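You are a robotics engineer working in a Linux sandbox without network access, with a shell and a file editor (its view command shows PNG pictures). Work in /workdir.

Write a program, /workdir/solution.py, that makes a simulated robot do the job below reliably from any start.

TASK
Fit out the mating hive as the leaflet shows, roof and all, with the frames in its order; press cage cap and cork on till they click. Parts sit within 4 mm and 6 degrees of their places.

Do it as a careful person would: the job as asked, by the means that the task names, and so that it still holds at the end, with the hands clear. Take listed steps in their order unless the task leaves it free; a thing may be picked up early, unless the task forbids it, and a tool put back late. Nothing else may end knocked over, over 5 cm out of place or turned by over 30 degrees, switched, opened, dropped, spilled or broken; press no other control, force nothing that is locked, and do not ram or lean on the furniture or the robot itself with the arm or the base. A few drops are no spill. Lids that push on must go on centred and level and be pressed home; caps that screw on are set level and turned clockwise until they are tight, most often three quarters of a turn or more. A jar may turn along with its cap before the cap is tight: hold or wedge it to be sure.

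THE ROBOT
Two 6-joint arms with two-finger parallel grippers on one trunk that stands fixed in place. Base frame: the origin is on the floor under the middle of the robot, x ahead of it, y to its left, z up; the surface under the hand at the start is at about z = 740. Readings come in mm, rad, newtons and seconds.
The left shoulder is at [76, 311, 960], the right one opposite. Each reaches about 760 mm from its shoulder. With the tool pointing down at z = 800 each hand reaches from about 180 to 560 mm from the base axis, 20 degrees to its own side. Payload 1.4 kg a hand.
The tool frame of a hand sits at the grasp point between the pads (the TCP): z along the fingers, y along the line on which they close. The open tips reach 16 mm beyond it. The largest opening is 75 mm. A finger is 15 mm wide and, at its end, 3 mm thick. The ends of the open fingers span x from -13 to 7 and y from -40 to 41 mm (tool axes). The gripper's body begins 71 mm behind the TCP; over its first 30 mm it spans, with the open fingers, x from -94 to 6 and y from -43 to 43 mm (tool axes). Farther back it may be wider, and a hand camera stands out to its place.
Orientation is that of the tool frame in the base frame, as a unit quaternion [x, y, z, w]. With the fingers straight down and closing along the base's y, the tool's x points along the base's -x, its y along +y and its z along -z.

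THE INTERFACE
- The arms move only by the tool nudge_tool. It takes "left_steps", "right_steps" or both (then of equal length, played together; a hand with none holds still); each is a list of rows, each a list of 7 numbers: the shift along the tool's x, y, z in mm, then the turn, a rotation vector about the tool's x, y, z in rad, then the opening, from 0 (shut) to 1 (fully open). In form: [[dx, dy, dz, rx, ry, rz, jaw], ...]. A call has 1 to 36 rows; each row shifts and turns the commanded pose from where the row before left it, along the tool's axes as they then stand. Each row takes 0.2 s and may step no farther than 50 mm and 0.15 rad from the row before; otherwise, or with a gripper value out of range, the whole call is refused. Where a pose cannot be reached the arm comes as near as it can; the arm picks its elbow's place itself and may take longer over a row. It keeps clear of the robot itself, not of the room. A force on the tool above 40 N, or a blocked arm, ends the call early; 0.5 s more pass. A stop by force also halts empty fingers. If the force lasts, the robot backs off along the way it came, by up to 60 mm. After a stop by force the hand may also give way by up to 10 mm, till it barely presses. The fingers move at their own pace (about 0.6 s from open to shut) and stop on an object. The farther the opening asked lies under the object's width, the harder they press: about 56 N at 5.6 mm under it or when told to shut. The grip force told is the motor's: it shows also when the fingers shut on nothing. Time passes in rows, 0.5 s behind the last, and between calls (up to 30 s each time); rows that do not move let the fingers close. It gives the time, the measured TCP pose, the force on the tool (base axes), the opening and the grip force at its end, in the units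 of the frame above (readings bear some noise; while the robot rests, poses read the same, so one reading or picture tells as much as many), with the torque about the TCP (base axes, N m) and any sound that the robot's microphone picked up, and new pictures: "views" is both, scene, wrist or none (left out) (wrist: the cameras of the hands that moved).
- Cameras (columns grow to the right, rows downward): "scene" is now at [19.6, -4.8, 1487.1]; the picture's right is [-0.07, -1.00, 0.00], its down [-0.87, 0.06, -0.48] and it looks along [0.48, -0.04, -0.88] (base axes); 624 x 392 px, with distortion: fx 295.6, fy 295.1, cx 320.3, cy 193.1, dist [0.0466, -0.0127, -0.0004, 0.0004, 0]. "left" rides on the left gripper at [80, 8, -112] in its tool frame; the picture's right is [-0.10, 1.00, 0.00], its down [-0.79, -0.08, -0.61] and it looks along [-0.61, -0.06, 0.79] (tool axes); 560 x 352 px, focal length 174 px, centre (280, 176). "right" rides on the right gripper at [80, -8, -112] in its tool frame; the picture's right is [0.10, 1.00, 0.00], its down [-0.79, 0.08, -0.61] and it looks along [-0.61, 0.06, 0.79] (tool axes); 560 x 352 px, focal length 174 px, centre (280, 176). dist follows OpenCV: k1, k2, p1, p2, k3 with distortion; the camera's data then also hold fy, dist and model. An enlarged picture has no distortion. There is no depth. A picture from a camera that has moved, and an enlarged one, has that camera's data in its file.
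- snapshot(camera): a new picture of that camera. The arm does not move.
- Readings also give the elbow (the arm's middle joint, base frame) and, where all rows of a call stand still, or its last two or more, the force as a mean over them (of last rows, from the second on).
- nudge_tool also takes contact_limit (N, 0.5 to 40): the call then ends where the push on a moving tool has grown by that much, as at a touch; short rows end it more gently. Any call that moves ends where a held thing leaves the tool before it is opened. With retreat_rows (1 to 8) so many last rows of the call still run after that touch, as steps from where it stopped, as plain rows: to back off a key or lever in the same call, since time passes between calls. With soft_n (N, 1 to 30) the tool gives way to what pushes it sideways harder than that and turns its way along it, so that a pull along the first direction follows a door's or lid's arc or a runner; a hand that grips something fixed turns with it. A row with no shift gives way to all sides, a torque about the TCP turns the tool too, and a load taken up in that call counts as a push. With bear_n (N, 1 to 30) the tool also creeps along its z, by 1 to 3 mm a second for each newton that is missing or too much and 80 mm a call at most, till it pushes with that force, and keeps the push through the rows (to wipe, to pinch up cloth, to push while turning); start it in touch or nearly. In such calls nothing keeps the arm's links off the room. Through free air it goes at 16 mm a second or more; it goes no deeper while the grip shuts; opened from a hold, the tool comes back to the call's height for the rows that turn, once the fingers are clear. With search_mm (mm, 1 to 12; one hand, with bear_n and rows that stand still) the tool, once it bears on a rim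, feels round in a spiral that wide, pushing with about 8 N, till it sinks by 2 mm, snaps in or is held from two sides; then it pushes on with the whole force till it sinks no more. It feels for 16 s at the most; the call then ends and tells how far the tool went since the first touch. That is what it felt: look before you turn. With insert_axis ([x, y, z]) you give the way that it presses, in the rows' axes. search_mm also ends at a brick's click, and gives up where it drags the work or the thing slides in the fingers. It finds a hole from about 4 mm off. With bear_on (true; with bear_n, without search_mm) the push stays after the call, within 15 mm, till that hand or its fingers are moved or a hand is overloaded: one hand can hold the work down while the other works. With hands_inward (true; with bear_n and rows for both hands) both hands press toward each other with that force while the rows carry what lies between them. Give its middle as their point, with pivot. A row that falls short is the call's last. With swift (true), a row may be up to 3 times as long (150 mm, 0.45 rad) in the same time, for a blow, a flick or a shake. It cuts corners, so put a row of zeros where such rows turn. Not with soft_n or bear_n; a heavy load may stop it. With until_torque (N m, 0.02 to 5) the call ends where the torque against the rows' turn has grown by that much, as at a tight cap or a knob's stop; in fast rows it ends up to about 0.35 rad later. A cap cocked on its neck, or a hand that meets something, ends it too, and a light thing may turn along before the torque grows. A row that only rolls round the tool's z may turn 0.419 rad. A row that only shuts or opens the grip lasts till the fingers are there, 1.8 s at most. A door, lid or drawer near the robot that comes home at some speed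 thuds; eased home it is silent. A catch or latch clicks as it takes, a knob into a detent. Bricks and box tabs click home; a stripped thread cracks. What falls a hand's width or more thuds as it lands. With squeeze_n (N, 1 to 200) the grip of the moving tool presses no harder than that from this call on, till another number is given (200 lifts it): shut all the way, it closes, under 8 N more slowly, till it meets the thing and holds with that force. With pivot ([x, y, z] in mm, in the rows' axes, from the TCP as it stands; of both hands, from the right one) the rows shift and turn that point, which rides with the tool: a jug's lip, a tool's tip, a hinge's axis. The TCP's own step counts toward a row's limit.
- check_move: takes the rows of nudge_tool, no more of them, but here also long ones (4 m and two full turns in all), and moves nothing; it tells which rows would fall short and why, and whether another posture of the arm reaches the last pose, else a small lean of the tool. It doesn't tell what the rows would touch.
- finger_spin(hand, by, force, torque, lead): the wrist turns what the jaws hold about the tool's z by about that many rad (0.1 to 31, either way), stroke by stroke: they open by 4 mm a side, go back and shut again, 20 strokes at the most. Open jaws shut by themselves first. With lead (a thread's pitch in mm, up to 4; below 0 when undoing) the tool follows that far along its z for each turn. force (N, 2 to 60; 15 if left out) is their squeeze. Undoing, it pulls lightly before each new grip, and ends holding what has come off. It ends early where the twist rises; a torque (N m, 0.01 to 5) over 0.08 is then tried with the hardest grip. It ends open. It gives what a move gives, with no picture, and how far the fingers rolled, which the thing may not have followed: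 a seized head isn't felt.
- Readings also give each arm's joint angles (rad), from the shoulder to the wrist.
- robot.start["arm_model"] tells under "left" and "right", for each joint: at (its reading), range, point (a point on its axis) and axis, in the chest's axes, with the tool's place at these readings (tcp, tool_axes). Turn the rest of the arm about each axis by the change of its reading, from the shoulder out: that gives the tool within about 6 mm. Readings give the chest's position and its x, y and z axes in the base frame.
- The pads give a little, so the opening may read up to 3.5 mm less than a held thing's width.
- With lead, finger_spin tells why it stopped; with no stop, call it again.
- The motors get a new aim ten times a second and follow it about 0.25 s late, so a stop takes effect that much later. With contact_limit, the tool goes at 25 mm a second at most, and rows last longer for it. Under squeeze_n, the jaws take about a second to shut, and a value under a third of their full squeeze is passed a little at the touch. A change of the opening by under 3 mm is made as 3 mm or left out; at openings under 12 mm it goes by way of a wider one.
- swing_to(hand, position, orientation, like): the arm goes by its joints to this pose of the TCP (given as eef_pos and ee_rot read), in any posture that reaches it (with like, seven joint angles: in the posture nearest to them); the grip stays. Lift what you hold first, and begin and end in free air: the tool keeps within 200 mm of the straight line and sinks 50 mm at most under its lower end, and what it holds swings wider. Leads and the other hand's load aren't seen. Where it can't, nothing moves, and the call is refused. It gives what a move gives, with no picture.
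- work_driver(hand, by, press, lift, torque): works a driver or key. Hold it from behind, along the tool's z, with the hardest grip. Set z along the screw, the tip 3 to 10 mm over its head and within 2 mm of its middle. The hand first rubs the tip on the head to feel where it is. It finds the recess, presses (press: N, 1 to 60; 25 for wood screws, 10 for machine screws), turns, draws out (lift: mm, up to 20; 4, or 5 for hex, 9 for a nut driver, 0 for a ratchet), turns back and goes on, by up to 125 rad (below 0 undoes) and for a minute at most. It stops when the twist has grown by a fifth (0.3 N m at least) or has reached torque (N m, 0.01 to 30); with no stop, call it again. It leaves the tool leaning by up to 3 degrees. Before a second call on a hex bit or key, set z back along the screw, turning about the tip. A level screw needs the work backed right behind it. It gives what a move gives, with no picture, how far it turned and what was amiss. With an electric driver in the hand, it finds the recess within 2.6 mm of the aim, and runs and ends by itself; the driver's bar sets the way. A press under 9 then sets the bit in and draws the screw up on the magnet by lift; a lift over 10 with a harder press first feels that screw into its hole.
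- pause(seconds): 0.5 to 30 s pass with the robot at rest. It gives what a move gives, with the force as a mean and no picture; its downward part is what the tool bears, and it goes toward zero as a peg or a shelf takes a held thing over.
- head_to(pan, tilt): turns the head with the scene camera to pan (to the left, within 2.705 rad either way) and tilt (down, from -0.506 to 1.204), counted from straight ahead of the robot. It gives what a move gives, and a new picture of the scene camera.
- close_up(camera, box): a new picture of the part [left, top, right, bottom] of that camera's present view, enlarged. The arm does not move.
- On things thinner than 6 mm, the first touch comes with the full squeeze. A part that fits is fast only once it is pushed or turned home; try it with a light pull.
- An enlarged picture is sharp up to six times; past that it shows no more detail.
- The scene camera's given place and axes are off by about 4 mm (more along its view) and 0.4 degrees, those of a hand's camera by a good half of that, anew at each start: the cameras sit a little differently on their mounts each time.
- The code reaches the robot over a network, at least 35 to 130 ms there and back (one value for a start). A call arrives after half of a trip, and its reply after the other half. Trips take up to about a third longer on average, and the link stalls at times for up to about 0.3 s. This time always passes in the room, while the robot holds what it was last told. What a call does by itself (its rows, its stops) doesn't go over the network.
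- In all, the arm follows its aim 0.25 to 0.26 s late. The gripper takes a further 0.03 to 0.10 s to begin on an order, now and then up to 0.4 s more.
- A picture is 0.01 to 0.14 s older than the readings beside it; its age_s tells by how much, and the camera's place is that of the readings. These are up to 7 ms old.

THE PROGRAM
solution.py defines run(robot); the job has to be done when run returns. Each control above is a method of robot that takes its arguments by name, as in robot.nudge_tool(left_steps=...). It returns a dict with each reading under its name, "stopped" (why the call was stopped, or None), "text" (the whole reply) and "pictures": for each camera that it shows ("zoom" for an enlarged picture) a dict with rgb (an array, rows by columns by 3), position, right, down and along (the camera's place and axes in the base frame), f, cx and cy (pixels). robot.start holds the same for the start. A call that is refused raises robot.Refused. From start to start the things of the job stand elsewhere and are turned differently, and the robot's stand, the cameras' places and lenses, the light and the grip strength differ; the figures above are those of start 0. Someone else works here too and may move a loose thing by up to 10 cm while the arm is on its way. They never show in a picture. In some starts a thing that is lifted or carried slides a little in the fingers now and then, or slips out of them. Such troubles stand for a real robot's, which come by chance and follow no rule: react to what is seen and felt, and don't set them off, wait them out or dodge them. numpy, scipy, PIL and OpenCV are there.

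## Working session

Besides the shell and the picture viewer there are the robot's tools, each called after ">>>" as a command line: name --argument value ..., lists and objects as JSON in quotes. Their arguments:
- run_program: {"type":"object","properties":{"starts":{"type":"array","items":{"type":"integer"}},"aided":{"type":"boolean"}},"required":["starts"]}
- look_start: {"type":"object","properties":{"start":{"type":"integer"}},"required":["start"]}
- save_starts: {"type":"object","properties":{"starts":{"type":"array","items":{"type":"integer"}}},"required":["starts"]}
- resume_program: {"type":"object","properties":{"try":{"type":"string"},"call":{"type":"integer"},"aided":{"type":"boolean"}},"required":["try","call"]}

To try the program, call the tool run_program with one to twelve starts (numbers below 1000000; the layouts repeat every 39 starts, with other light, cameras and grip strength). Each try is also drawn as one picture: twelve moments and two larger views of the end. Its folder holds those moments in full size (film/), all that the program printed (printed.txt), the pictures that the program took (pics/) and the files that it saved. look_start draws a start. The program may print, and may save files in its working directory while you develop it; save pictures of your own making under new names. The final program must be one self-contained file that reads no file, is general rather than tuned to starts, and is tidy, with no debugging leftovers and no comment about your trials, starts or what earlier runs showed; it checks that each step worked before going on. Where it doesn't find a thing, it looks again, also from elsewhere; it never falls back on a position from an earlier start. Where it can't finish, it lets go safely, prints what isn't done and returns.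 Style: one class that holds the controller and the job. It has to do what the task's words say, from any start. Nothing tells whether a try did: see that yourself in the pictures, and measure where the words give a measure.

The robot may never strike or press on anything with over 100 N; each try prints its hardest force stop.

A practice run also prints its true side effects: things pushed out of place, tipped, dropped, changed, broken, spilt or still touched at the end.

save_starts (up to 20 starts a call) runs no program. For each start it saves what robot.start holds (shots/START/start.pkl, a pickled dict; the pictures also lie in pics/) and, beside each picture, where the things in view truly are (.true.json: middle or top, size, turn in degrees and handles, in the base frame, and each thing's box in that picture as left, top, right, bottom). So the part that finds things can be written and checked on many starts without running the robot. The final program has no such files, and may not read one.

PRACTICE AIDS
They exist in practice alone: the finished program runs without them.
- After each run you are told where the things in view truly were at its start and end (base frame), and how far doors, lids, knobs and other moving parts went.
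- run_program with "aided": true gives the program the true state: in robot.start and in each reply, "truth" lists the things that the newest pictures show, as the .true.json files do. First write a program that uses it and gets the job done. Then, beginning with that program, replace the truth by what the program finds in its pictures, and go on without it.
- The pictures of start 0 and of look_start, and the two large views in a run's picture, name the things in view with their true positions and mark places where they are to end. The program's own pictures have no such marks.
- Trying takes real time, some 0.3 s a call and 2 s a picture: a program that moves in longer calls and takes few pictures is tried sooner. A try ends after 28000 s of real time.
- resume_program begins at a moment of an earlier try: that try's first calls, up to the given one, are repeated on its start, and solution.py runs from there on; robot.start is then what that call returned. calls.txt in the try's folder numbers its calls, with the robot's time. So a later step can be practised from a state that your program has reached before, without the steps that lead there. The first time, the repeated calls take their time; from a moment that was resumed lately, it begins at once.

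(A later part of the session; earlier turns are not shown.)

```bash
cd /workdir; cat src/62_slide.py src/77_slide.py
```

```text
# ---------------------------------------------------------------- sliding things over the table

RUBS = {"box": 6.0, "rack": 3.5, "roof": 2.5}  # the force (N) that it takes
FINGERTIPS = np.concatenate([np.linspace(tip, root, 12) for tip, root in (  # balls that stand for the shut fingers
    ((3, 0, 13, 3), (-1, 0, -21, 9)), ((-3, 0, 13, 3), (-20, 0, -21, 12)), ((-9, 0, 7, 4), (-39, 0, -21, 9)))])
RAKE_GRIP = inverse(frame_of((0, 0, 79), X, -Z))  # held by its rod, the float reaches over a far thing and rakes it in
RAKE = carry_balls(RAKE_GRIP, np.array(
    [(x, y, 3.75, 3.75) for x, y in product(np.linspace(-13, 13, 4), np.linspace(-48, 48, 13)) if abs(x) > 12 or abs(y) > 47]
    + [(0, 0, z, 5.7) for z in range(12, 66, 9)]))
STRIDE, STRIDES_A_STAGE, STAGES = 2.5, 8, 6
RISING = pose(np.outer([0, 14, 32, 55], Z))
AIMING_ERRORS = pose([(0, 0, 0), (2, 2, -3), (-2, -2, 1)])
GYRATIONS = (0.8, 0.72, 0.9)  # how far out a thing may rub on the table, as a share of the way to its corners


def wrench_at(points, forces):
    return np.concatenate(np.broadcast_arrays(forces, np.cross(points, forces)), -1)


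def drag_loads(kind, poses, points):
    """The wrench (base axes) that a hand must give at each of some points to slide a thing through poses."""
    feet = carry(poses, SHAPES[kind].hull)
    rubs = RUBS[kind] * unit(np.gradient(feet, axis=0)) * [1, 1, 0]
    twisting = np.cross(feet - points[:, None], rubs).mean(1) * Z
    return wrench_at(points, rubs.mean(1)) + np.c_[0 * twisting, twisting]


def choose_stroke(kind, route, obstacles):
    """The hold that takes a thing farthest along a route; None if there is none."""
    grasps = grasps_of(kind)
    for count in np.unique(np.ceil(len(route) * np.array([0.1, 0.2, 0.3, 0.4, 0.5, 0.65, 0.8, 1])).astype(int).clip(2))[::-1]:
        way = route[:count]
        hold = best_hold(grasps, way, obstacles, rough_costs(grasps, [way[::-1]])[0])
        if hold:
            return hold
    return None


def touch(form, at, tools, pusher):
    """Where a pusher's balls come nearest to a thing: the gap, the point, and the direction in which they would press."""
    each, balls = np.arange(len(tools)), carry(tools, pusher[:, :3])
    local = np.float32((balls - at[..., None, :3, 3]) @ at[..., :3, :3])[:, :, None]
    toward = local.clip(*np.float32([form.middles - form.halves, form.middles + form.halves])) - local
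    toward = toward.reshape(len(tools), len(pusher) * len(form.pieces), 3)
    apart = np.sqrt(np.einsum("nkj,nkj->nk", toward, toward)) - np.repeat(pusher[:, 3], len(form.pieces))
    nearest = apart.argmin(1)
    toward = (at[..., :3, :3] @ toward[each, nearest, :, None])[..., 0]
    return apart[each, nearest], balls[each, nearest // len(form.pieces)] + toward, unit(toward)


def shoved(thing, tools, pusher, directions, gyration):
    """The poses of a thing at each stage of level strokes against its side; NaN once they ride over or under it, or tip it."""
    form, at, poses = thing.shape, np.tile(thing.at, (len(tools), 1, 1)), []
    gyration, tools = gyration * np.linalg.norm(form.half[:2] if thing.at[2, 2] > 0.9 else form.half), tools.copy()
    too_high = TABLE + 0.65 * np.ptp(corners_of(thing)[:, :2], axis=0).min()
    for _ in range(STAGES * STRIDES_A_STAGE):
        tools[:, :3, 3] += STRIDE * directions
        some = np.flatnonzero(np.isfinite(at[:, 0, 3]))
        gap, point, normal = touch(form, at[some], tools[some], pusher)
        some, gap, point, normal = (column[gap < 0] for column in (some, gap, point, normal))
        middle = carry(at[some], form.middle)
        lever = np.cross(Z, point - middle) / gyration
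        sticking = directions[some] - lever * ((lever * directions[some]).sum(1) / (1 + (lever ** 2).sum(1)))[:, None]
        facing, wanted = (np.arctan2(v[:, 1], v[:, 0]) for v in (normal, sticking))
        angle = facing + wrap(wanted - facing).clip(-0.4, 0.4)
        force = np.c_[np.cos(angle), np.sin(angle), 0 * angle]
        twist = (lever * force).sum(1)
        amount = -gap / ((force + lever * twist[:, None]) * normal).sum(1).clip(0.2)
        at[some] = pose(middle + amount[:, None] * force, np.outer(amount * twist / gyration, Z)) @ pose(-middle) @ at[some]
        at[some[(normal[:, 2] < -0.55) | (normal[:, 2] > 0.25) | (point[:, 2] > too_high)]] = np.nan
        poses.append(at.copy())
    return np.array(poses[STRIDES_A_STAGE - 1::STRIDES_A_STAGE])


def stroke_starts(thing, pusher, dice):
    """Random tool poses from above that put a pusher just beside a thing."""
    corners, count = corners_of(thing), 20000
    low, high = corners.min(0) + [-20, -20, 4.5], corners.max(0) + [20, 20, 0]
    azimuths, tilts, rolls = dice.uniform((0, 0, -1.8), (2 * np.pi, 1, 1.8), (count, 3)).T
    if pusher is RAKE:
        tilts, rolls = 0.35 + 0.6 * tilts, np.round(rolls / (90 * DEG)) * 90 * DEG
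    tools = spin(Z, azimuths) @ spin(Y, np.pi - 75 * DEG * tilts ** 0.6) @ spin(Z, rolls)
    balls = carry(tools, pusher[:, :3])
    lowest = balls[np.arange(count), balls[..., 2].argmin(1)]
    tools[:, :3, 3] = low + (high - low) * dice.random((count, 3)) ** [1, 1, 2] - lowest
    tools = tools[np.abs(gaps(carry_balls(tools, pusher), [thing]).min(1) - 9) < 3]
    balls = carry_balls(RISING @ tools[:, None], np.r_[hand_balls("left", 0), pusher])
    return tools[(gaps(balls, [thing], 6.0).min((1, 2)) > 3) & (over_table(balls[:, 0, :len(HAND)]) > 2)]


def random_strokes(thing, raking, dice):
    """Level strokes against a thing, with the rake or the shut fingers: tool poses, shifts, kinds, what each does, and its cost."""
    pusher = RAKE if raking else FINGERTIPS
    tools = np.repeat(stroke_starts(thing, pusher, dice), 2, axis=0)
    turns, normals = spin(Z, dice.uniform(-1.3, 1.3, len(tools))), touch(thing.shape, thing.at, tools, pusher)[2]
    directions = unit((turns[:, :3, :3] @ normals[..., None])[..., 0] * [1, 1, 0])
    some = np.flatnonzero(raking * (directions * tools[:, :3, 2]).sum(1) < 0.3)[:6000 // len(thing.shape.pieces)]
    tools, directions = tools[some], directions[some]
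    outcomes = np.array([shoved(thing, tools @ error, pusher, directions, gyration)
                         for error, gyration in zip(AIMING_ERRORS, GYRATIONS)])
    stages, some = np.nonzero(np.abs(np.diff(outcomes[0], axis=0, prepend=[0 * tools + thing.at])).max((-1, -2)) > 0.05)
    ends, lengths = outcomes[:, stages, some], STRIDE * STRIDES_A_STAGE * (stages + 1)
    spreads = np.linalg.norm(np.ptp(carry(ends, thing.shape.hull), axis=0), axis=-1).max(-1)
    columns = (tools[some], lengths[:, None] * directions[some], np.full(len(some), raking), ends[0] @ inverse(thing.at),
               3 + 7 * raking + lengths / 60 + spreads / 6)
    return [column[spreads < 40] for column in columns]


@cache
def strokes_of(kind, up):
    """Strokes for a thing that rests with one of its directions pointing up."""
    thing, dice = body(kind, resting(kind, unit(np.array(up)))), np.random.default_rng(0)
    thing.shape = shape([part for part in thing.shape.pieces if part.paint != PAINT["black"]])
    columns = [np.concatenate(column) for column in zip(*[random_strokes(thing, batch < 6, dice) for batch in range(16)])]
    tools, shifts, raking, changes, costs = (column[np.argsort(columns[-1])] for column in columns)
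    return Record(kind=kind, rest=thing.at, tools=tools, shifts=shifts, raking=raking, changes=changes, costs=costs, alike=1)


def strokes_from(strokes, place, hand, with_rake):
    """The numbers of the strokes that a hand reaches on a thing at a place, and what each costs there."""
    wrists = strokes.tools[:, :3, 3] - strokes.tools[:, :3, :3] @ WRIST_TO_TCP
    near = np.linalg.norm(wrists - carry(inverse(place), shoulder(hand)), axis=1) < 605
    some = np.flatnonzero(near & (with_rake | ~strokes.raking))
    some = some[::len(some) // 25000 + 1]
    some = some[solve(hand, place @ strokes.tools[some])[1] > 0.04]
    rooms = np.min([solve(hand, place @ pose(k * strokes.shifts[some]) @ strokes.tools[some])[1] for k in (0, 1)], axis=0)
    good = rooms > 0.04 + 0.04 * strokes.raking[some]
    return some[good], (strokes.costs[some] + 10 * (0.25 - rooms).clip(0))[good]


def clear_stroke(strokes, place, hand, numbers, obstacles):
    """The first of some strokes on a thing at a place that keeps clear of all else; None if none does."""
    shares = np.linspace(0, 1, 6)
    ways = place @ pose(shares[:, None] * strokes.shifts[numbers, None]) @ strokes.tools[numbers, None]
    tools = np.concatenate([ways, RISING[2:] @ ways[:, :1], RISING[2:] @ ways[:, -1:]], 1)
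    postures, rooms = solve(hand, tools)
    balls = np.concatenate([carry_balls(tools, hand_balls(hand, 0)), arm_balls(hand, postures)[..., 4:, :]], -2)
    rakes = np.where(strokes.raking[numbers, None], gaps(carry_balls(tools, RAKE[::2]), obstacles, 8.0).min(-1), 8)
    margins = np.min([gaps(balls, obstacles, 8.0).min(-1), rakes, off_robot(balls) - 10,
                      over_table(balls[..., 2 * len(FINGER):, :]), 150 * rooms], (0, 2))
    for number, way in zip(numbers[margins > 5], ways[margins > 5]):
        poses = place @ between(pose(), strokes.changes[number], shares) @ strokes.rest
        overlaps = (1 - gaps(carry_balls(poses, filling(strokes.kind)), obstacles, 1.0)).sum(1)
        if overlaps.max() < overlaps[0] + 2:
            return Record(hand=hand, raking=strokes.raking[number], way=way, poses=poses, options=strokes,
                          tool=strokes.tools[number], place=place @ strokes.changes[number])
    return None


def choose_shoves(thing, priors, obstacles, ground, with_rake):
    """Chains of strokes that each bring a thing to another place, the most promising first.

    priors tells what each grasp would cost each hand from then on.
    """
    strokes, grasps = strokes_of(thing.kind, tuple(thing.at[2, :3].round(2))), grasps_of(thing.kind)
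    useful = [np.flatnonzero(row)[::row.sum() // 110 + 1] for row in np.isfinite(priors)]

    def cells_of(places):
        return np.round(places[..., :2, 3] / 25) @ [1e4, 100] + np.round(heading(places) / (24 * DEG)) % 15

    def remoteness(places):
        return np.min([np.linalg.norm(places[..., :3, 3] - shoulder(hand), axis=-1) for hand in HANDS], axis=0).clip(620)

    def hopes(places):
        lacks = [50 * (0.25 - solve(hand, places[:, None] @ strokes.rest @ grasps.tools[some])[1]).clip(0) + row[some]
                 for hand, some, row in zip(HANDS, useful, priors)]
        return np.concatenate(lacks, 1).min(1) + ((off_table(places[:, None, :3, 3], ground) + 110).clip(0) / 15) ** 2

    place = pose(middle_of(thing) * [1, 1, 0], heading(thing.at @ inverse(strokes.rest)) * Z)
    queue, seen, chain, spent, trials = [], {cells_of(place)}, [], 0, 0
    while True:
        for hand in HANDS:
            numbers, costs = strokes_from(strokes, place, hand, with_rake)
            costs += (remoteness(place @ strokes.changes[numbers]) - remoteness(place)).clip(0) / 10
            numbers, costs = numbers[costs.argsort()], np.sort(costs)
            places = place @ strokes.changes[numbers]
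            cells, firsts, which = np.unique(cells_of(places), return_index=True, return_inverse=True)
            for k, hope in enumerate(hopes(places[firsts])):
                some = np.flatnonzero(which == k)
                some, cost = some[::len(some) // 25 + 1], spent + costs[some].mean()
                heappush(queue, (cost + hope, cells[k], id(chain), hand, cost, chain, place, numbers[some]))
        stroke = None
        while not stroke:
            if not queue or trials > 1500:
                return
            _, cell, _, hand, spent, chain, place, numbers = heappop(queue)
            if cell not in seen:
                stroke, trials = clear_stroke(strokes, place, hand, numbers, obstacles), trials + 1
        seen.add(cell)
        chain, place, trials = [*chain, stroke], stroke.place, trials + 12
        yield chain


def lanes_of(thing, actions):
    """Bodies that stand for the room which some strokes on a thing and some moves of it take up."""
    lanes = []
    for action in actions:
        if hasattr(action, "poses"):
            lanes += [body(thing.kind, at) for at in action.poses[1::2]] + [body("hand", at) for at in action.way[::-5]]
            lanes += [body("float", at @ RAKE_GRIP) for at in action.way[::-5] if action.raking]
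        else:
            lanes += [body("hand", way[k] @ action.tool) for way in (action.leave, action.join) for k in (0, -1)]
    return lanes


# ---------------------------------------------------------------- where the box and the rack should stand

CLEARING = {"roof": 40, "crown board": 25, "guard": 12, "landing board": 8, "cage": 7, "feeder": 6, "float": 5, "cap": 4, "cork": 4}
RACK_LEEWAY = 30  # how far from its place the rack may be left
HANDOVERS = {"roof": np.inf, "crown board": np.inf, "guard": 60}  # the cost of passing a thing to the other hand


def turned_about(thing):
    """Ways of a thing as it lies, were it turned all round at a handy place."""
    level = pose(middle_of(thing) * [-1, -1, 0]) @ thing.at
    return pose((400, 300, 0), np.outer(np.arange(12) * 30 * DEG, Z))[:, None] @ np.array([level, level])


def getting_costs(thing):
    """What it would cost each hand to get each grasp of a thing, be it by way of a stop."""
    grasps = grasps_of(thing.kind)
    farther = np.linalg.norm([middle_of(thing) - shoulder(hand) for hand in HANDS], axis=1)
    handover = np.where(farther > farther.min() + 40, HANDOVERS.get(thing.kind, 14), 0)
    pickable = np.isfinite(rough_costs(grasps, turned_about(body(thing.kind, rests_of(thing.kind)[0])))).any((0, 1))
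    costs = np.minimum(rough_costs(grasps, [pose(upward(0, 30)) @ thing.at])[0],
                       np.where(pickable, handover[:, None] + 8 + grasps.costs, np.inf))
    return np.repeat(costs.reshape(2, -1, grasps.alike).min(2), grasps.alike, axis=1)


def need(kind, way, priors, fitted):
    """A way in the box's axes, some grasps that suit it, and what each costs each hand wherever the box stands."""
    grasps, some = grasps_of(kind), np.flatnonzero(np.isfinite(priors).any(0))
    margins = gaps(carry_balls(way[0] @ grasps.tools[some], hand_balls("left", grasps.widths[some] + 9)), fitted).min(1)
    chosen = np.random.default_rng(0).permutation(np.flatnonzero(margins > 1))[:200]
    some = some[chosen]
    return Record(way=way, priors=priors[:, some] + crowding(margins[chosen]), fitted=fitted,
                  grasps=Record(tools=grasps.tools[some], widths=grasps.widths[some], costs=grasps.costs[some]))


def needs_of(things):
    """The needs of the parts that are still to be fitted or are apt to work loose."""
    needs, fitted = [], {"box": body("box", pose())}
    for part in STEPS:
        thing, base = things.get(part.name), fitted[part.base].at
        if thing and (not thing.base or part in STEPS[:2]):
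            needs.append(need(part.kind, base @ part.way, getting_costs(thing), list(fitted.values())))
        if part.name == "guard":
            anywhere = np.zeros((2, len(grasps_of(part.kind).tools)))
            needs.append(need(part.kind, way_home(part), anywhere, list(fitted.values())))
        fitted[part.name] = body(part.kind, base @ part.seat)
    return needs


def floor_gaps(kind, poses, thing):
    """How far a thing stands from the floor that another one would cover in some poses."""
    form, balls = SHAPES[kind], carry_balls(thing.at, filling(thing.kind))
    balls = balls[balls[:, 2] < TABLE + 150]
    outside = np.abs(carry(inverse(poses), balls[:, :3])[..., :2] - form.middle[:2]) - form.half[:2]
    return (np.linalg.norm(outside.clip(0), axis=-1) + outside.max(-1).clip(max=0) - balls[:, 3]).min(-1, initial=np.inf)


def smoothed(route):
    """A route with its corners rounded off."""
    fine = np.concatenate([route[:1]] + [between(a, b, np.array([0.5, 1])) for a, b in zip(route, route[1:])])
    return np.array([fine[0], *[between(a, b, 0.5) for a, b in zip(fine, fine[2:])], fine[-1]])


def off_place(kind, poses, place):
    """How far the corners of a thing in some poses lie, at most, from where they would be in another."""
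    return np.linalg.norm(carry(poses, SHAPES[kind].hull) - carry(place, SHAPES[kind].hull), axis=-1).max(-1)


def slides_of(first, things, ground, staying):
    """Poses on a grid to which the box or the rack might be slid, what it costs to get to each, and the routes.

    Most other things can be cleared away at a price, unless they are staying.
    """
    others = [thing for thing in things if thing is not first and not thing.base]
    sweepers = [first] + [thing for thing in things if thing.kind == "landing board" and thing.base == first.name]
    prices = np.array([1000 if among(thing, staying) else (CLEARING | {"box": 30}).get(thing.kind, 1000) for thing in others])
    offsets = np.stack(np.meshgrid(np.arange(-10, 6), np.arange(-9, 10), np.arange(30), indexing="ij"), -1)
    numbers = np.arange(offsets[..., 0].size).reshape(offsets.shape[:3])
    offsets, start = offsets.reshape(-1, 3), numbers[10, 9, 0]
    poses = pose(first.at[:3, 3] + offsets * [20, 20, 0], np.outer(heading(first.at) + 12 * DEG * offsets[:, 2], Z))
    apart = np.min([[floor_gaps(own.kind, poses @ inverse(first.at) @ own.at, thing) for thing in others]
                    for own in sweepers], axis=0)
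    blocked, feet = apart < np.minimum(apart[:, [start]] - 1, 7), carry(poses, first.shape.hull)
    too_near = (off_table(feet, ground) > -10) | (feet[..., 0].min(1) < 225)
    links = []
    for shift in product((-1, 0, 1), repeat=3):
        ends = np.roll(numbers, shift, (0, 1, 2)).ravel()
        lengths = 0.01 + 0.3 * np.linalg.norm(shift) + prices @ (blocked[:, ends] & ~blocked) + 1000 * too_near[ends]
        links.append(np.c_[lengths, numbers.ravel(), ends][np.abs(offsets[ends] - offsets)[:, :2].max(1) < 2])
    lengths, *pairs = np.concatenate(links).T
    totals, before = dijkstra(csr_matrix((lengths, np.array(pairs, int))), indices=start, return_predecessors=True)

    def route_to(node):
        route = [node]
        while route[0] != start:
            route.insert(0, before[route[0]])
        return Record(route=poses[route], blockers=[thing for thing, hit in zip(others, blocked[:, route].any(1)) if hit])

    return Record(poses=poses, totals=totals + 4 * (totals > 0), even=offsets.sum(1) % 2 == 0, route_to=route_to,
                  others=others, prices=prices)


def routes_near(thing, home, slides):
    """Routes for the box or the rack, with the things in their way; first those that end handily near a place."""
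    off, turns = off_place(thing.kind, slides.poses, home), np.abs(heading(slides.poses @ inverse(home)))
    totals = slides.totals + off / 8 + (thing.kind == "rack") * 100 * (turns + (off > RACK_LEEWAY))
    while totals.min() < 200:
        node = totals.argmin()
        yield slides.route_to(node)
        totals[off_place(thing.kind, slides.poses, slides.poses[node]) < (25 if thing.kind == "rack" else 65)] = np.inf


def choose_stand(things, ground, staying, poor, kept_clear=()):
    """A route for the box to where its parts can be fitted best, and the things in its way.

    Some things can't give way, and some stands have proved poor.
    """
    slides = slides_of(things["box"], things.values(), ground, staying)
    poses, others = slides.poses, slides.others
    intruding = np.any([floor_gaps("box", poses, lane) < 5 for lane in kept_clear], axis=0)
    totals = slides.totals + 2000 * intruding * (slides.totals > 0) + 500 * intruding
    totals += sum(60 * (off_place("box", poses, stand) < 70) for stand in poor)
    if not all(things[part.name].base for part in STEPS[:2]):
        totals += slides.prices.clip(max=60) @ np.array([floor_gaps("apron", poses, thing) < 0 for thing in others])
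    nodes, needs = np.flatnonzero(slides.even & (totals < totals[slides.even].min() + 100)), needs_of(things)
    hopeless = 15 if kept_clear else 150

    def rough(want, nodes):
        costs = rough_costs(want.grasps, poses[nodes, None] @ want.way) + want.priors
        return costs.min((1, 2), initial=np.inf).clip(max=hopeless)

    for want in needs:
        totals[nodes] += rough(want, nodes)
        nodes = nodes[totals[nodes] < totals[nodes].min() + 40]
    lasting, best, least = [thing for thing in others if CLEARING.get(thing.kind, 1000) > 20], None, np.inf
    for node in sorted(nodes, key=totals.__getitem__)[:80]:
        for want in needs:
            if totals[node] < least and want.way[0, 2, 3] < 60 and want.way[0, 1, 3] < -60:
                hive = [body(thing.kind, poses[node] @ thing.at) for thing in want.fitted]
                hold = best_hold(want.grasps, poses[node] @ want.way, lasting + hive, want.priors)
                totals[node] += min(hold.cost if hold else np.inf, hopeless) - rough(want, [node])[0]
        if totals[node] < least:
            best, least = node, totals[node]
    return slides.route_to(best)



    # ------------------------------------------------------------ sliding

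    def drag(self, thing, route):
        """Pinches a thing and slides it along as much of a route as one hold allows."""
        stroke = choose_stroke(thing.kind, route, self.obstacles(thing) + self.riders(thing)[1:])
        if not stroke:
            raise RuntimeError(f"no hand can slide the {thing.name}")
        arm = self.pinch(thing, stroke)
        grip = inverse(tool_of(arm)) @ thing.at
        try:
            self.glide(arm, stroke.join[1:] @ inverse(grip), 8,
                       lambda tools: drag_loads(thing.kind, tools @ grip, carry(tools, 10 * Z)))
        finally:
            at = tool_of(arm) @ grip
            self.shift(thing, pose((*at[:2, 3], TABLE), heading(at) * Z))
        self.let_go(arm, stroke.openings[1])
        self.sight(arm, thing)

    def sweep(self, arm, thing, stroke, way):
        """Makes a stroke against a thing: leads the shut fingers, or what they hold, along a way."""
        self.at_hand = stroke.options, stroke.tool
        way, change = inverse(thing.at) @ way, inverse(stroke.poses[0]) @ stroke.poses[-1]

        def tools():
            return thing.at @ way @ inverse(arm.grip) if arm.held else thing.at @ way

        self.travel(arm, RISING[-1] @ tools()[0], 0)
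        self.sight(arm, thing, with_head=bool(arm.held))
        way = tools()
        tip = carry(arm.grip, 0 * Z) if arm.held else 12 * Z
        self.glide(arm, [RISING[1] @ way[0]], 8)
        self.settle(arm, RISING[1] @ way[0], tip, miss_weights(Z, 1, 30 if arm.held else 15), 2, 3)
        self.glide(arm, way[:1], 5, no_loads)
        direction = unit((way[-1] - way[0])[:3, 3])
        self.glide(arm, way[1:], 6, lambda poses: wrench_at(carry(poses, tip), RUBS.get(thing.kind, 0.3) * direction))
        start, thing.at = thing.at, thing.at @ change
        self.relax(arm)
        self.glide(arm, pose(-10 * direction) @ RISING[[0, 1, 3]] @ tool_of(arm))
        result = self.look(arm, with_head=True, unsure=thing, guesses=between(start, thing.at, [0.75, 0.5, 0]))
        if support(result, thing) < WELL_BORNE + 0.15:
            self.refind(thing, result.views, 70)
        if mismatch(thing.kind, thing.at, start) < mismatch(thing.kind, thing.at, start @ change):
            shun(*self.at_hand)

    def shove(self, thing, stroke):
        """Moves a thing with a stroke; where that takes the rake, the float may have to be brought to hand first."""
        if not stroke.raking:
            self.sweep(self.arms[stroke.hand], thing, stroke, stroke.way)
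            return
        rake, self.at_hand = self.things["float"], (stroke.options, stroke.tool)
        obstacles, lanes = self.obstacles(rake), lanes_of(thing, [stroke])
        backward = np.r_[RISING[-1:] @ stroke.way[-1], stroke.way[::-1]] @ RAKE_GRIP
        moves = choose_moves(grasps_of(rake.kind), lifting_way(rake.kind, rake.at, obstacles), [backward],
                             partial(self.stops_for, rake, lanes, 4), obstacles, self.ground)
        if not moves:
            if lifting_cost(rake, obstacles) < np.inf or not self.clear_away(rake, lanes, [thing]):
                shun(stroke.options, stroke.tool, 15)
        elif len(moves) > 1:
            self.move_to_stop(rake, moves[0])
        else:
            arm = self.take(rake, moves[0])
            self.sweep(arm, thing, stroke, moves[0].join[:0:-1])
            self.set_down(arm, moves[0].leave, moves[0].openings[0])
```

```bash
cd /workdir; cat src/78_job.py src/79_run.py src/35_steps.py
```

```text
    # ------------------------------------------------------------ the job

    def reserved(self):
        """The rack's own place, while it is away."""
        return [] if self.rack_home is None else [body("rack", self.rack_home, "place of the rack")]

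    def best_stand(self, staying, kept_clear=()):
        things = self.things | {place.name: place for place in self.reserved()}
        return choose_stand(things, self.ground, staying, self.poor_stands, kept_clear)

    def stops_for(self, thing, kept_clear=(), rests=1):
        """Ways to set a thing down, in its first few rests, that leave the floor before the entrance free."""
        due = self.due()[0]
        apron = [body("apron", self.things["box"].at)] * (due in STEPS[:2] and (due.name != thing.name or bool(kept_clear)))
        return [way for rest in rests_of(thing.kind)[:rests]
                for way in free_stops(thing.kind, rest, self.obstacles(thing), [*apron, *self.reserved(), *kept_clear], self.ground)
                if mismatch(thing.kind, way[0], thing.at) > 25]

    def open_ways(self, thing, ways, ignored):
        loose = [other for other in self.obstacles(thing, *ignored) if other.kind in CLEARING and not other.base]
        return [way for way in ways if gaps(carry_balls(way, filling(thing.kind)), loose).min() > 0]

    def plan(self, thing, goals, ignored=()):
        """The moves that take a thing to one of some ways, were some other things gone; None if there are none."""
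        obstacles, upright = self.obstacles(thing, *ignored), thing.at[2, :3] @ rests_of(thing.kind)[0][2, :3] > 0.9
        return choose_moves(grasps_of(thing.kind), lifting_way(thing.kind, thing.at, obstacles), self.open_ways(thing, goals, ignored),
                            partial(self.stops_for, thing, rests=1 if upright else 4), obstacles, self.ground)

    def plan_shoves(self, thing, goals, ignored=()):
        """Strokes that bring a thing to where a hand can take it, and then the moves to its goals; None if there are none."""
        grasps, obstacles = grasps_of(thing.kind), self.obstacles(thing, *ignored)
        goals = [way for way in self.open_ways(thing, goals, ignored) if len(goals) > 1 or best_hold(grasps, way, obstacles)]
        if not goals or corners_of(thing)[:, 2].min() > TABLE + 3:
            return None
        priors = np.tile(np.where(np.isfinite(rough_costs(grasps, turned_about(thing))).any((0, 1)), DETOUR, np.inf), (2, 1))
        if len(goals) == 1:
            balls = carry_balls(goals[0][0] @ grasps.tools, hand_balls("left", grasps.widths + 9))
            suited = np.isfinite(rough_costs(grasps, goals)[0]) & (gaps(balls, obstacles).min(1) > 1)
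            priors -= DETOUR * np.repeat(suited.reshape(2, -1, grasps.alike).any(2), grasps.alike, axis=1)
        with_rake = any(other.kind == "float" and not other.base for other in self.obstacles(thing))
        chains = ((chain, body(thing.kind, chain[-1].poses[-1], thing.name))
                  for chain in choose_shoves(thing, priors + grasps.costs, obstacles, self.ground, with_rake))
        for chain, shoved_thing in islice((pair for pair in chains if lifting_cost(pair[1], obstacles) < np.inf), 8):
            moves = self.plan(shoved_thing, goals, ignored)
            if moves:
                return chain + moves
        return None

    def move_to_stop(self, thing, move):
        self.set_down(self.take(thing, move), move.join, move.openings[1])

    def clear_away(self, thing, kept_clear, staying):
        """Takes a loose thing a step toward a place where it is out of the way; tells whether it could."""
        if thing.kind == "box":
            stand = self.best_stand(staying, kept_clear)
            return len(stand.route) > 1 and self.move_box(stand, staying)
        if self.cleared.count(thing.name) > 12:
            return False
        self.cleared.append(thing.name)
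        vacated = self.vacated.get(thing.name, [])
        for lanes in [vacated + kept_clear, kept_clear][not vacated:]:
            stops = self.stops_for(thing, lanes) or self.stops_for(thing, kept_clear[-2:])
            moves = self.plan(thing, stops)
            if moves:
                break
        if self.unblock(thing, stops, moves, staying):
            return True
        if moves:
            self.vacated[thing.name] = vacated + kept_clear
            self.move_to_stop(thing, moves[0])
        return bool(moves)

    def unblock(self, thing, goals, moves, staying):
        """Clears away what keeps the hand off a thing, or shoves that, if the moves to its goals are poor or none; tells whether it did."""
        limit = price(moves) - DETOUR - 3
        if limit < 4:
            return False
        ends = np.array([[*middle_of(thing), 0], *[[*way[-1, :3, 3], 0] for way in goals if len(goals) == 1]])
        near = [other for other in self.obstacles(thing, *staying) if not other.base and gaps(ends, [other], 240.0).min() < 240]
        loose = sorted((other for other in near if other.kind in CLEARING), key=lambda other: -CLEARING[other.kind])
        boxes = [other for other in near if other.kind == "box"]

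        def better_moves(*arguments):
            others = self.plan(*arguments)
            return others if price(others) < limit else None

        planners = [better_moves] if moves else [self.plan, self.plan_shoves]
        for ignored, planner in list(product([[], *filter(None, (loose, boxes and boxes + loose))], planners))[1:]:
            found = planner(thing, goals, ignored)
            if not found:
                continue
            aside = [other for other in ignored if gaps(carry_balls(other.at, filling(other.kind)), lanes_of(thing, found)).min() > 5]
            for spared in [aside, *([other] for other in ignored)]:
                fewer = [other for other in ignored if not among(other, spared)]
                without = 0 < len(fewer) < len(ignored) and planner(thing, goals, fewer)
                ignored, found = (fewer, without) if without else (ignored, found)
            if not ignored:
                self.shove(thing, found[0])
                return True
            if len(staying) < 3 and any(self.clear_away(other, lanes_of(thing, found), [*staying, thing]) for other in ignored[::-1]):
                return True
        return not moves and len(staying) < 3 and self.slide_aside(thing, goals, loose, staying)

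    def in_rack(self):
        racks = [thing for thing in self.obstacles() if thing.kind == "rack"]
        return [thing for rack in racks for thing in self.obstacles(rack)
                if (np.abs(carry(inverse(rack.at), middle_of(thing))[:2]) < (125, 55)).all()]

    @contextmanager
    def loaded_rack(self):
        """Lets what hangs in the rack count as a part of it for a while."""
        hanging = self.in_rack()
        for thing in hanging:
            thing.base = "rack"
        try:
            yield
        finally:
            for thing in hanging:
                thing.base = None

    def routes_for(self, thing, staying):
        away = thing.kind == "rack" and self.rack_home is not None
        with self.loaded_rack():
            slides = slides_of(thing, self.obstacles() + self.reserved() * (not away), self.ground, staying)
        return routes_near(thing, self.rack_home if away else thing.at, slides)

    def slide(self, thing, berth, staying):
        """Clears one thing out of the way of the box or the rack, or else slides that along its route; tells whether it could."""
        if berth.blockers:
            lanes = [body(thing.kind, at) for at in berth.route]
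            return any(self.clear_away(other, lanes, [*staying, thing]) for other in berth.blockers)
        if thing.kind == "rack" and self.rack_home is None:
            self.rack_home = thing.at
        with self.loaded_rack():
            self.drag(thing, smoothed(berth.route))
        return True

    def would_do(self, thing, goals, ignored, other, at):
        """Tells whether a thing could be got to its goals, were some things gone and another one elsewhere."""
        with self.loaded_rack():
            before = other.at
            self.shift(other, at)
            goals = [at @ inverse(before) @ way for way in goals] if other.kind == "box" and len(goals) == 1 else goals
            found = self.plan(thing, goals, ignored) or self.plan_shoves(thing, goals, ignored)
            self.shift(other, before)
        return bool(found)

    def slide_aside(self, thing, goals, loose, staying):
        """Makes way for a hand where the rack or the open box keeps it off a thing; tells whether it did."""
        heavy = [self.things[name] for name in ("rack", "box")[:2 - bool(self.things["crown board"].base)] if name in self.things]
        heavy = [other for other in heavy if not among(other, staying) and not among(thing, self.in_rack())]
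        for other, ignored in [(other, loose) for other in heavy] + [(one, [two, *loose]) for two, one in permutations(heavy, 2)]:
            trial = partial(self.would_do, thing, goals)
            if trial([other, *ignored], other, other.at) and not trial(ignored, other, other.at):
                for berth in islice(self.routes_for(other, [*staying, thing]), 70):
                    if trial(ignored, other, berth.route[-1]):
                        return self.slide(other, berth, [*staying, thing])
        return False

    def rack_is_back(self):
        return self.rack_home is None or off_place("rack", self.things["rack"].at, self.rack_home) < RACK_LEEWAY + 5

    def put_rack_back(self):
        """Takes the rack a step toward its place; tells whether there is no more to be done about it."""
        if self.rack_is_back():
            return True
        rack, staying = self.things["rack"], [self.things["box"]]
        berth = next(self.routes_for(rack, staying), None)
        return not berth or off_place("rack", berth.route[-1], self.rack_home) > RACK_LEEWAY or not self.slide(rack, berth, staying)

    def shut_in(self, stand):
        """The loose parts that a hand could hardly take when they are due, were the box at the end of its route."""
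        fixed, hive = [thing for thing in self.obstacles() if thing.name not in PARTS], [body("box", stand.route[-1])]
        for part in STEPS:
            thing = self.things[part.name]
            if not thing.base and part.kind in CLEARING:
                if lifting_cost(thing, fixed + hive) > min(lifting_cost(thing, fixed) + 9, 99 if CLEARING[part.kind] < 20 else np.inf):
                    yield thing
            if part.name == "crown board":
                hive.append(body("roof", stand.route[-1] @ SEATS["roof"]))

    def move_box(self, stand, staying, fetched=()):
        """Clears one thing out of the box's way, or else slides the box along its route; tells whether it could."""
        kept_clear = [body("box", at) for at in stand.route] + [body("apron", stand.route[-1])]
        for thing in [*fetched, *stand.blockers]:
            berth = [body("berth", stand.route[-1])] * among(thing, fetched)
            if self.clear_away(thing, berth + kept_clear, staying and [*staying, self.things["box"]]):
                return True
        if len(stand.route) > 1 and not stand.blockers:
            self.drag(self.things["box"], smoothed(stand.route))
            self.look_over(STEPS[:2])
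            return True
        return False

    def place_box(self):
        """Turns and slides the box toward where the arms can work on it; tells whether it already stands there."""
        stuck = []
        while len(stuck) < 4:
            stand = self.best_stand(stuck)
            if self.move_box(stand, [], [] if stuck else list(self.shut_in(stand))):
                return False
            if not stand.blockers:
                break
            stuck += stand.blockers
        return True

    def fetch_shut_in(self):
        """Fetches one of the parts that the closed hive would shut in; tells whether none is left."""
        stand = Record(route=self.things["box"].at[None], blockers=[])
        return not self.move_box(stand, [], list(self.shut_in(stand)))

    def provide(self):
        """While the float can still serve as a rake, brings the last parts to hand; tells whether they all are."""
        box = self.things["box"]
        for part in (part for part in STEPS if part.name in ("crown board", "roof")):
            thing, goals = self.things[part.name], [box.at @ part.way]
            loose = [other for other in self.obstacles(thing) if other.kind in CLEARING and not other.base]
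            if not thing.base and not self.plan(thing, goals, loose) and self.unblock(thing, goals, None, [box]):
                return False
        return self.fetch_shut_in()

    def make_room(self, thing):
        """Where no hand can bring a part to its place, first has it looked for anew, then tries another stand for the box."""
        if thing.name in self.doubted and not self.things["crown board"].base:
            if lifting_cost(thing, self.obstacles(thing)) < np.inf:
                self.poor_stands.append(self.things["box"].at)
            if not self.place_box():
                return
        self.doubted.add(thing.name)
        self.forget(thing)
        raise RuntimeError(f"no hand can bring the {thing.name} to its place")

    def fit_part(self, part):
        """Takes a part a step toward its seat; tells whether it is there."""
        thing, base = self.things[part.name], self.things[part.base]
        seat, gate = base.at @ part.seat, min(part.gates)
        shift, turn = off_seat(part.kind, thing.at, seat)
        engaged = (np.linalg.norm(turn) < 22 * DEG and np.linalg.norm(np.cross(shift, part.outward)) < 13
                   and np.linalg.norm(shift) < part.depth + 8)
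        if engaged:
            way, gates = way_home(part), {gate: part.gates[gate]}
            moves = choose_moves(grasps_of(part.kind), thing.at[None], [base.at @ way], list, self.obstacles(thing), self.ground)
        else:
            way, gates = part.way, part.gates
            moves = self.plan(thing, [base.at @ way])
        if not (engaged and moves) and self.unblock(thing, [base.at @ way], moves, [self.things["box"]]):
            return False
        if not moves:
            self.make_room(thing)
            return False
        if len(moves) > 1:
            self.move_to_stop(thing, moves[0])
            return False
        way = inverse(base.at) @ moves[0].join
        arm = self.take(thing, moves[0])
        if not engaged:
            if is_small(thing) and self.stereo(arm, base.at @ way[max(gates)] @ inverse(arm.grip)) < 1.3 * FAIR_STEREO:
                self.show(arm, base.at @ way[-1] @ inverse(arm.grip), base)
            self.travel(arm, base.at @ way[-1] @ inverse(arm.grip))
            self.sight(arm, base, with_head=True)
            self.glide(arm, base.at @ way[:max(gates):-1] @ inverse(arm.grip))
        self.insert(arm, part, way, gates, engaged and shift @ part.outward > 2.5)
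        self.let_go(arm, moves[0].openings[1])
        if part.push == CLICKING_PUSH:
            self.click_home(arm, part)
        return self.inspect(part, arm)

    def sits_right(self, part):
        """Tells whether a part is on its seat, as far as it is known, and if so notes that it is fitted."""
        thing, seat = self.things[part.name], self.things[part.base].at @ part.seat
        shift, turn = off_seat(part.kind, thing.at, seat)
        shift -= min(shift @ part.outward, 0) * part.outward
        level = np.abs(carry(thing.at, thing.shape.hull)[:, 2] - carry(seat, thing.shape.hull)[:, 2]).max() < 4.5
        placed = np.linalg.norm(shift[:2]) < part.play and abs(turn[2]) * thing.shape.half[:2].max() < part.play + 0.5
        if part.push == CLICKING_PUSH:
            level, placed, shift = part.name in self.clicked, np.linalg.norm(shift) < 12, 0 * shift
        thing.base = part.base if level and placed else None
        if thing.base:
            self.shift(thing, nearest(part.kind, seat @ pose(shift * [1, 1, 0], turn * Z), thing.at))
        return bool(thing.base)

    def inspect(self, part, arm=None):
        """Looks at a part that has been put, in doubt also from elsewhere; tells whether it sits right."""
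        thing, base = self.things[part.name], self.things[part.base]
        thing.base = None
        for again in (False, True):
            seat = nearest(part.kind, base.at @ part.seat, thing.at)
            haunts = [nearest(part.kind, at, seat) for at in base.at @ part.haunts]
            focus, doubts = np.r_[corners_of(thing), around(seat, 30)], {"unsure": thing, "loose": True, "guesses": haunts}
            if again:
                points = carry(seat, thing.shape.edges[:, :2].mean(1))
                arm = self.face(points, np.ones(len(points)), self.arms.values())
                self.look(arm)
            if arm:
                shown = support(self.look(arm, focus, with_head=True, **doubts), thing)
            else:
                shown = support(self.interpret([self.head_view(np.r_[focus, corners_of(base)])], **doubts), thing)
            if (shown > 0.25 or again and part.name in self.clicked) and self.sits_right(part):
                return True
            if arm and shown > (0.2 if again else WELL_BORNE):
                return False
        self.forget(thing)
        raise RuntimeError(f"the {part.name} doesn't show at its place")

    def look_over(self, parts):
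        """Inspects fitted parts once more, from the head; those that have shifted are due again."""
        for part in parts:
            if self.things[part.name].base:
                for arm in self.arms.values():
                    self.park(arm)
                self.inspect(part)
        return True

    # ------------------------------------------------------------ getting out of trouble

    def free_hand(self, arm):
        """Puts back what a hand still holds, or else opens it, and parks it."""
        if arm.parked:
            return
        self.relax(arm)
        if arm.held and arm.opening > max(arm.width - 4, 1.5) and len(arm.origin.leave) > 1:
            way, arm.way_out = arm.way_out, []
            if len(way):
                outer = way[np.linalg.norm((way - way[0])[:, :3, 3], axis=1) > np.linalg.norm((arm.held.at - way[0])[:3, 3])]
                self.glide(arm, np.r_[outer[:-1], way[-1:]] @ inverse(arm.grip), 8, no_loads)
            self.set_down(arm, arm.origin.leave, arm.origin.openings[0])
        else:
            if arm.held and len(arm.origin.leave) > 1:
                self.forget(arm.held)
            self.let_go(arm, max(arm.jaw, arm.opening + 10))
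        self.park(arm)

    def persist(self, action):
        """Repeats an action till it tells that its aim is met, recovering from troubles; tells whether it was met."""
        troubles, shaken = 0, False
        for _ in range(40):
            try:
                if shaken:
                    for arm in self.arms.values():
                        self.free_hand(arm)
                    self.survey()
                shaken, self.at_hand = False, None
                if action():
                    return True
            except TROUBLES as trouble:
                print(f"Trouble: {trouble}.")
                if self.at_hand:
                    shun(*self.at_hand)
                troubles, shaken, self.at_hand = troubles + 1, True, None
                if troubles > 7:
                    break
        return False

    def give_up(self):
        """Leaves both hands empty and clear, as far as that can be done."""
        for arm, _ in product(self.arms.values(), range(3)):
            try:
                self.free_hand(arm)
            except TROUBLES as trouble:
                print(f"Trouble: {trouble}.")

    def due(self):
        return [part for part in STEPS if part.name not in self.things or not self.things[part.name].base]

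    def advance(self):
        """Takes the next part a step toward its seat; tells whether it is there."""
        for part in self.due()[:1]:
            ready = {"float": self.provide, "crown board": self.fetch_shut_in}.get(part.name, lambda: True)
            return ready() and self.fit_part(part) and self.look_over(RECHECKS.get(part.name, []))
        return True

    def run(self):
        going = self.persist(self.survey) and self.persist(self.place_box)
        for _ in range(len(STEPS) + 8):
            self.persist(self.put_rack_back)
            going = going and self.persist(self.advance)
        self.give_up()
        if not self.rack_is_back():
            print("The rack isn't back in its place.")
        print("Not fitted: " + ", ".join(part.name for part in self.due()) + "." if self.due() else "The hive is fitted out.")


def run(robot):
    HiveFitter(robot).run()
# ---------------------------------------------------------------- the leaflet's steps

def step(name, base, place, way, gates, push=4, kind=None, sag=0, lag=5.5, play=4.5, guide=None, creeps=(0,), centred=False):
    """A part and its seat on a base.

    way lists offsets from the seat, from where the part is let go outward. At a gate, given by its number
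    on the way, a point of the part is about to enter something: the base, or first a guide. An offset may also
    hold a turn (degrees) about that point. push (N) brings the part home. A part that stays behind its aim by
    more than lag has caught on something. It may seem to sit beside its seat by play, which is small for
    the parts that nothing holds in place; those are also centred before they are let go. creeps tells how far out
    of its seat a part may be found later on.
    """
    rows, point = np.array([np.r_[row, np.zeros(6 - len(row))] for row in way]), gates[min(gates)]
    mouth, seat = rows[min(gates), :3], pose(place, sag * DEG * X)
    outward = np.sign(mouth) * (np.abs(mouth) == np.abs(mouth).max())
    return Record(name=name, kind=kind or name, base=base, seat=seat, haunts=pose(np.outer(creeps, outward)) @ seat,
                  way=pose(place + rows[:, :3] + point, rows[:, 3:] * DEG) @ pose(-point), gates=gates, guide=guide,
                  outward=outward, depth=np.abs(mouth).max(), push=push, lag=lag, play=play, centred=centred)


def upward(*heights):
    return np.outer(heights, Z)


def frame_step(name, x, **options):
    return step(name, "box", (x, 0, 37), upward(0, 18, 103, 116), {1: 84 * Z, 2: 0 * Z}, **options)


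CLICKING_PUSH = 25
STEPS = [
    # Their slots are tight, so these two go in by one corner, which finds the slot's walls before they are squared.
    step("landing board", "box", (0, -80.5, 6.4),
         [(0, 0, 0), (0.5, -30, 0.7), (2.5, -37, 1.5, 0, 0, 4), (-2.5, -37.5, 5.5, -12, 0, 4), (-2.5, -37.5, -3, -12, 0, 4),
          (-2.5, -48, -3, -12, 0, 4), (-2.5, -58, 0, -6, 0, 2), (0, -60, 24)], {5: 39.5 * Y + 9 * Z}, 5,
         sag=1.2, play=2.6, creeps=(0, 11, 22)),
    # The fingers that pick the guard up leave it leaning in the mouth of its guides; its handle takes it home.
    step("guard", "box", (0, -81, 26),
         [(0, 1.7, 27, 14, 0, 0), (0.5, 1.7, 30.5, 14, 0, 0), (3, 1.7, 35, 14, 9, 0), (-3.5, 1.7, 35.5, 14, 9, 0),
          (-3.5, 1.7, 48, 14, 9, 0), (-5, -10, 55, 14, 6, 0), (-5, -28, 63, 14, 3, 0)], {4: 0 * Z}, 10, lag=7.5),
    frame_step("foundation frame", -80.2),
    frame_step("brood frame", -45.8),
    frame_step("second brood frame", -9.3, kind="brood frame"),
    frame_step("honey frame", 25.1),
    frame_step("feeder", 74.2, play=3, centred=True),
    step("float", "feeder", (0, 0, 3.5), upward(9, 98, 112), {1: 0 * Z}, 0, centred=True),
    step("crown board", "box", (0, 0, 135), upward(0, 6, 25), {1: 0 * Z}, 0, play=2.4, centred=True),
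    step("cage", "crown board", (*CAGE_SLOT, PLY - 56), upward(8, 63, 96), {1: 0 * Z}),
    step("cork", "crown board", (*CORK_HOLE, PLY - 8), upward(0, 15, 48), {1: 0 * Z}, CLICKING_PUSH, lag=6.3),
    step("cap", "cage", (0, 0, 65), upward(0, 15, 40), {1: 0 * Z}, CLICKING_PUSH, lag=6.3),
    step("roof", "box", (0, 0, 127), upward(0, 15, 45, 60), {1: 0 * Z, 2: 0 * Z}, guide="crown board")]
SEATS = {part.name: part.seat for part in STEPS}
RECHECKS = {"float": STEPS[2:7], "cap": STEPS[8:9], "roof": STEPS[:2]}  # what is looked over again after a step


def way_home(part):
    """The way of a part that has already passed its last gate."""
    return np.array([part.seat, *part.way[1:min(part.gates) + 1]])


def off_seat(kind, at, seat):
    """How a part lies off its seat, in the seat's axes: the shift of its middle, and its turn."""
    turns, middle = turn_of(inverse(seat @ likenesses(kind)) @ at), SHAPES[kind].middle
    best = np.linalg.norm(turns, axis=1).argmin()
    return carry(inverse(seat) @ at, middle) - middle, turns[best] * [1, 1, len(turns) < 3]
```

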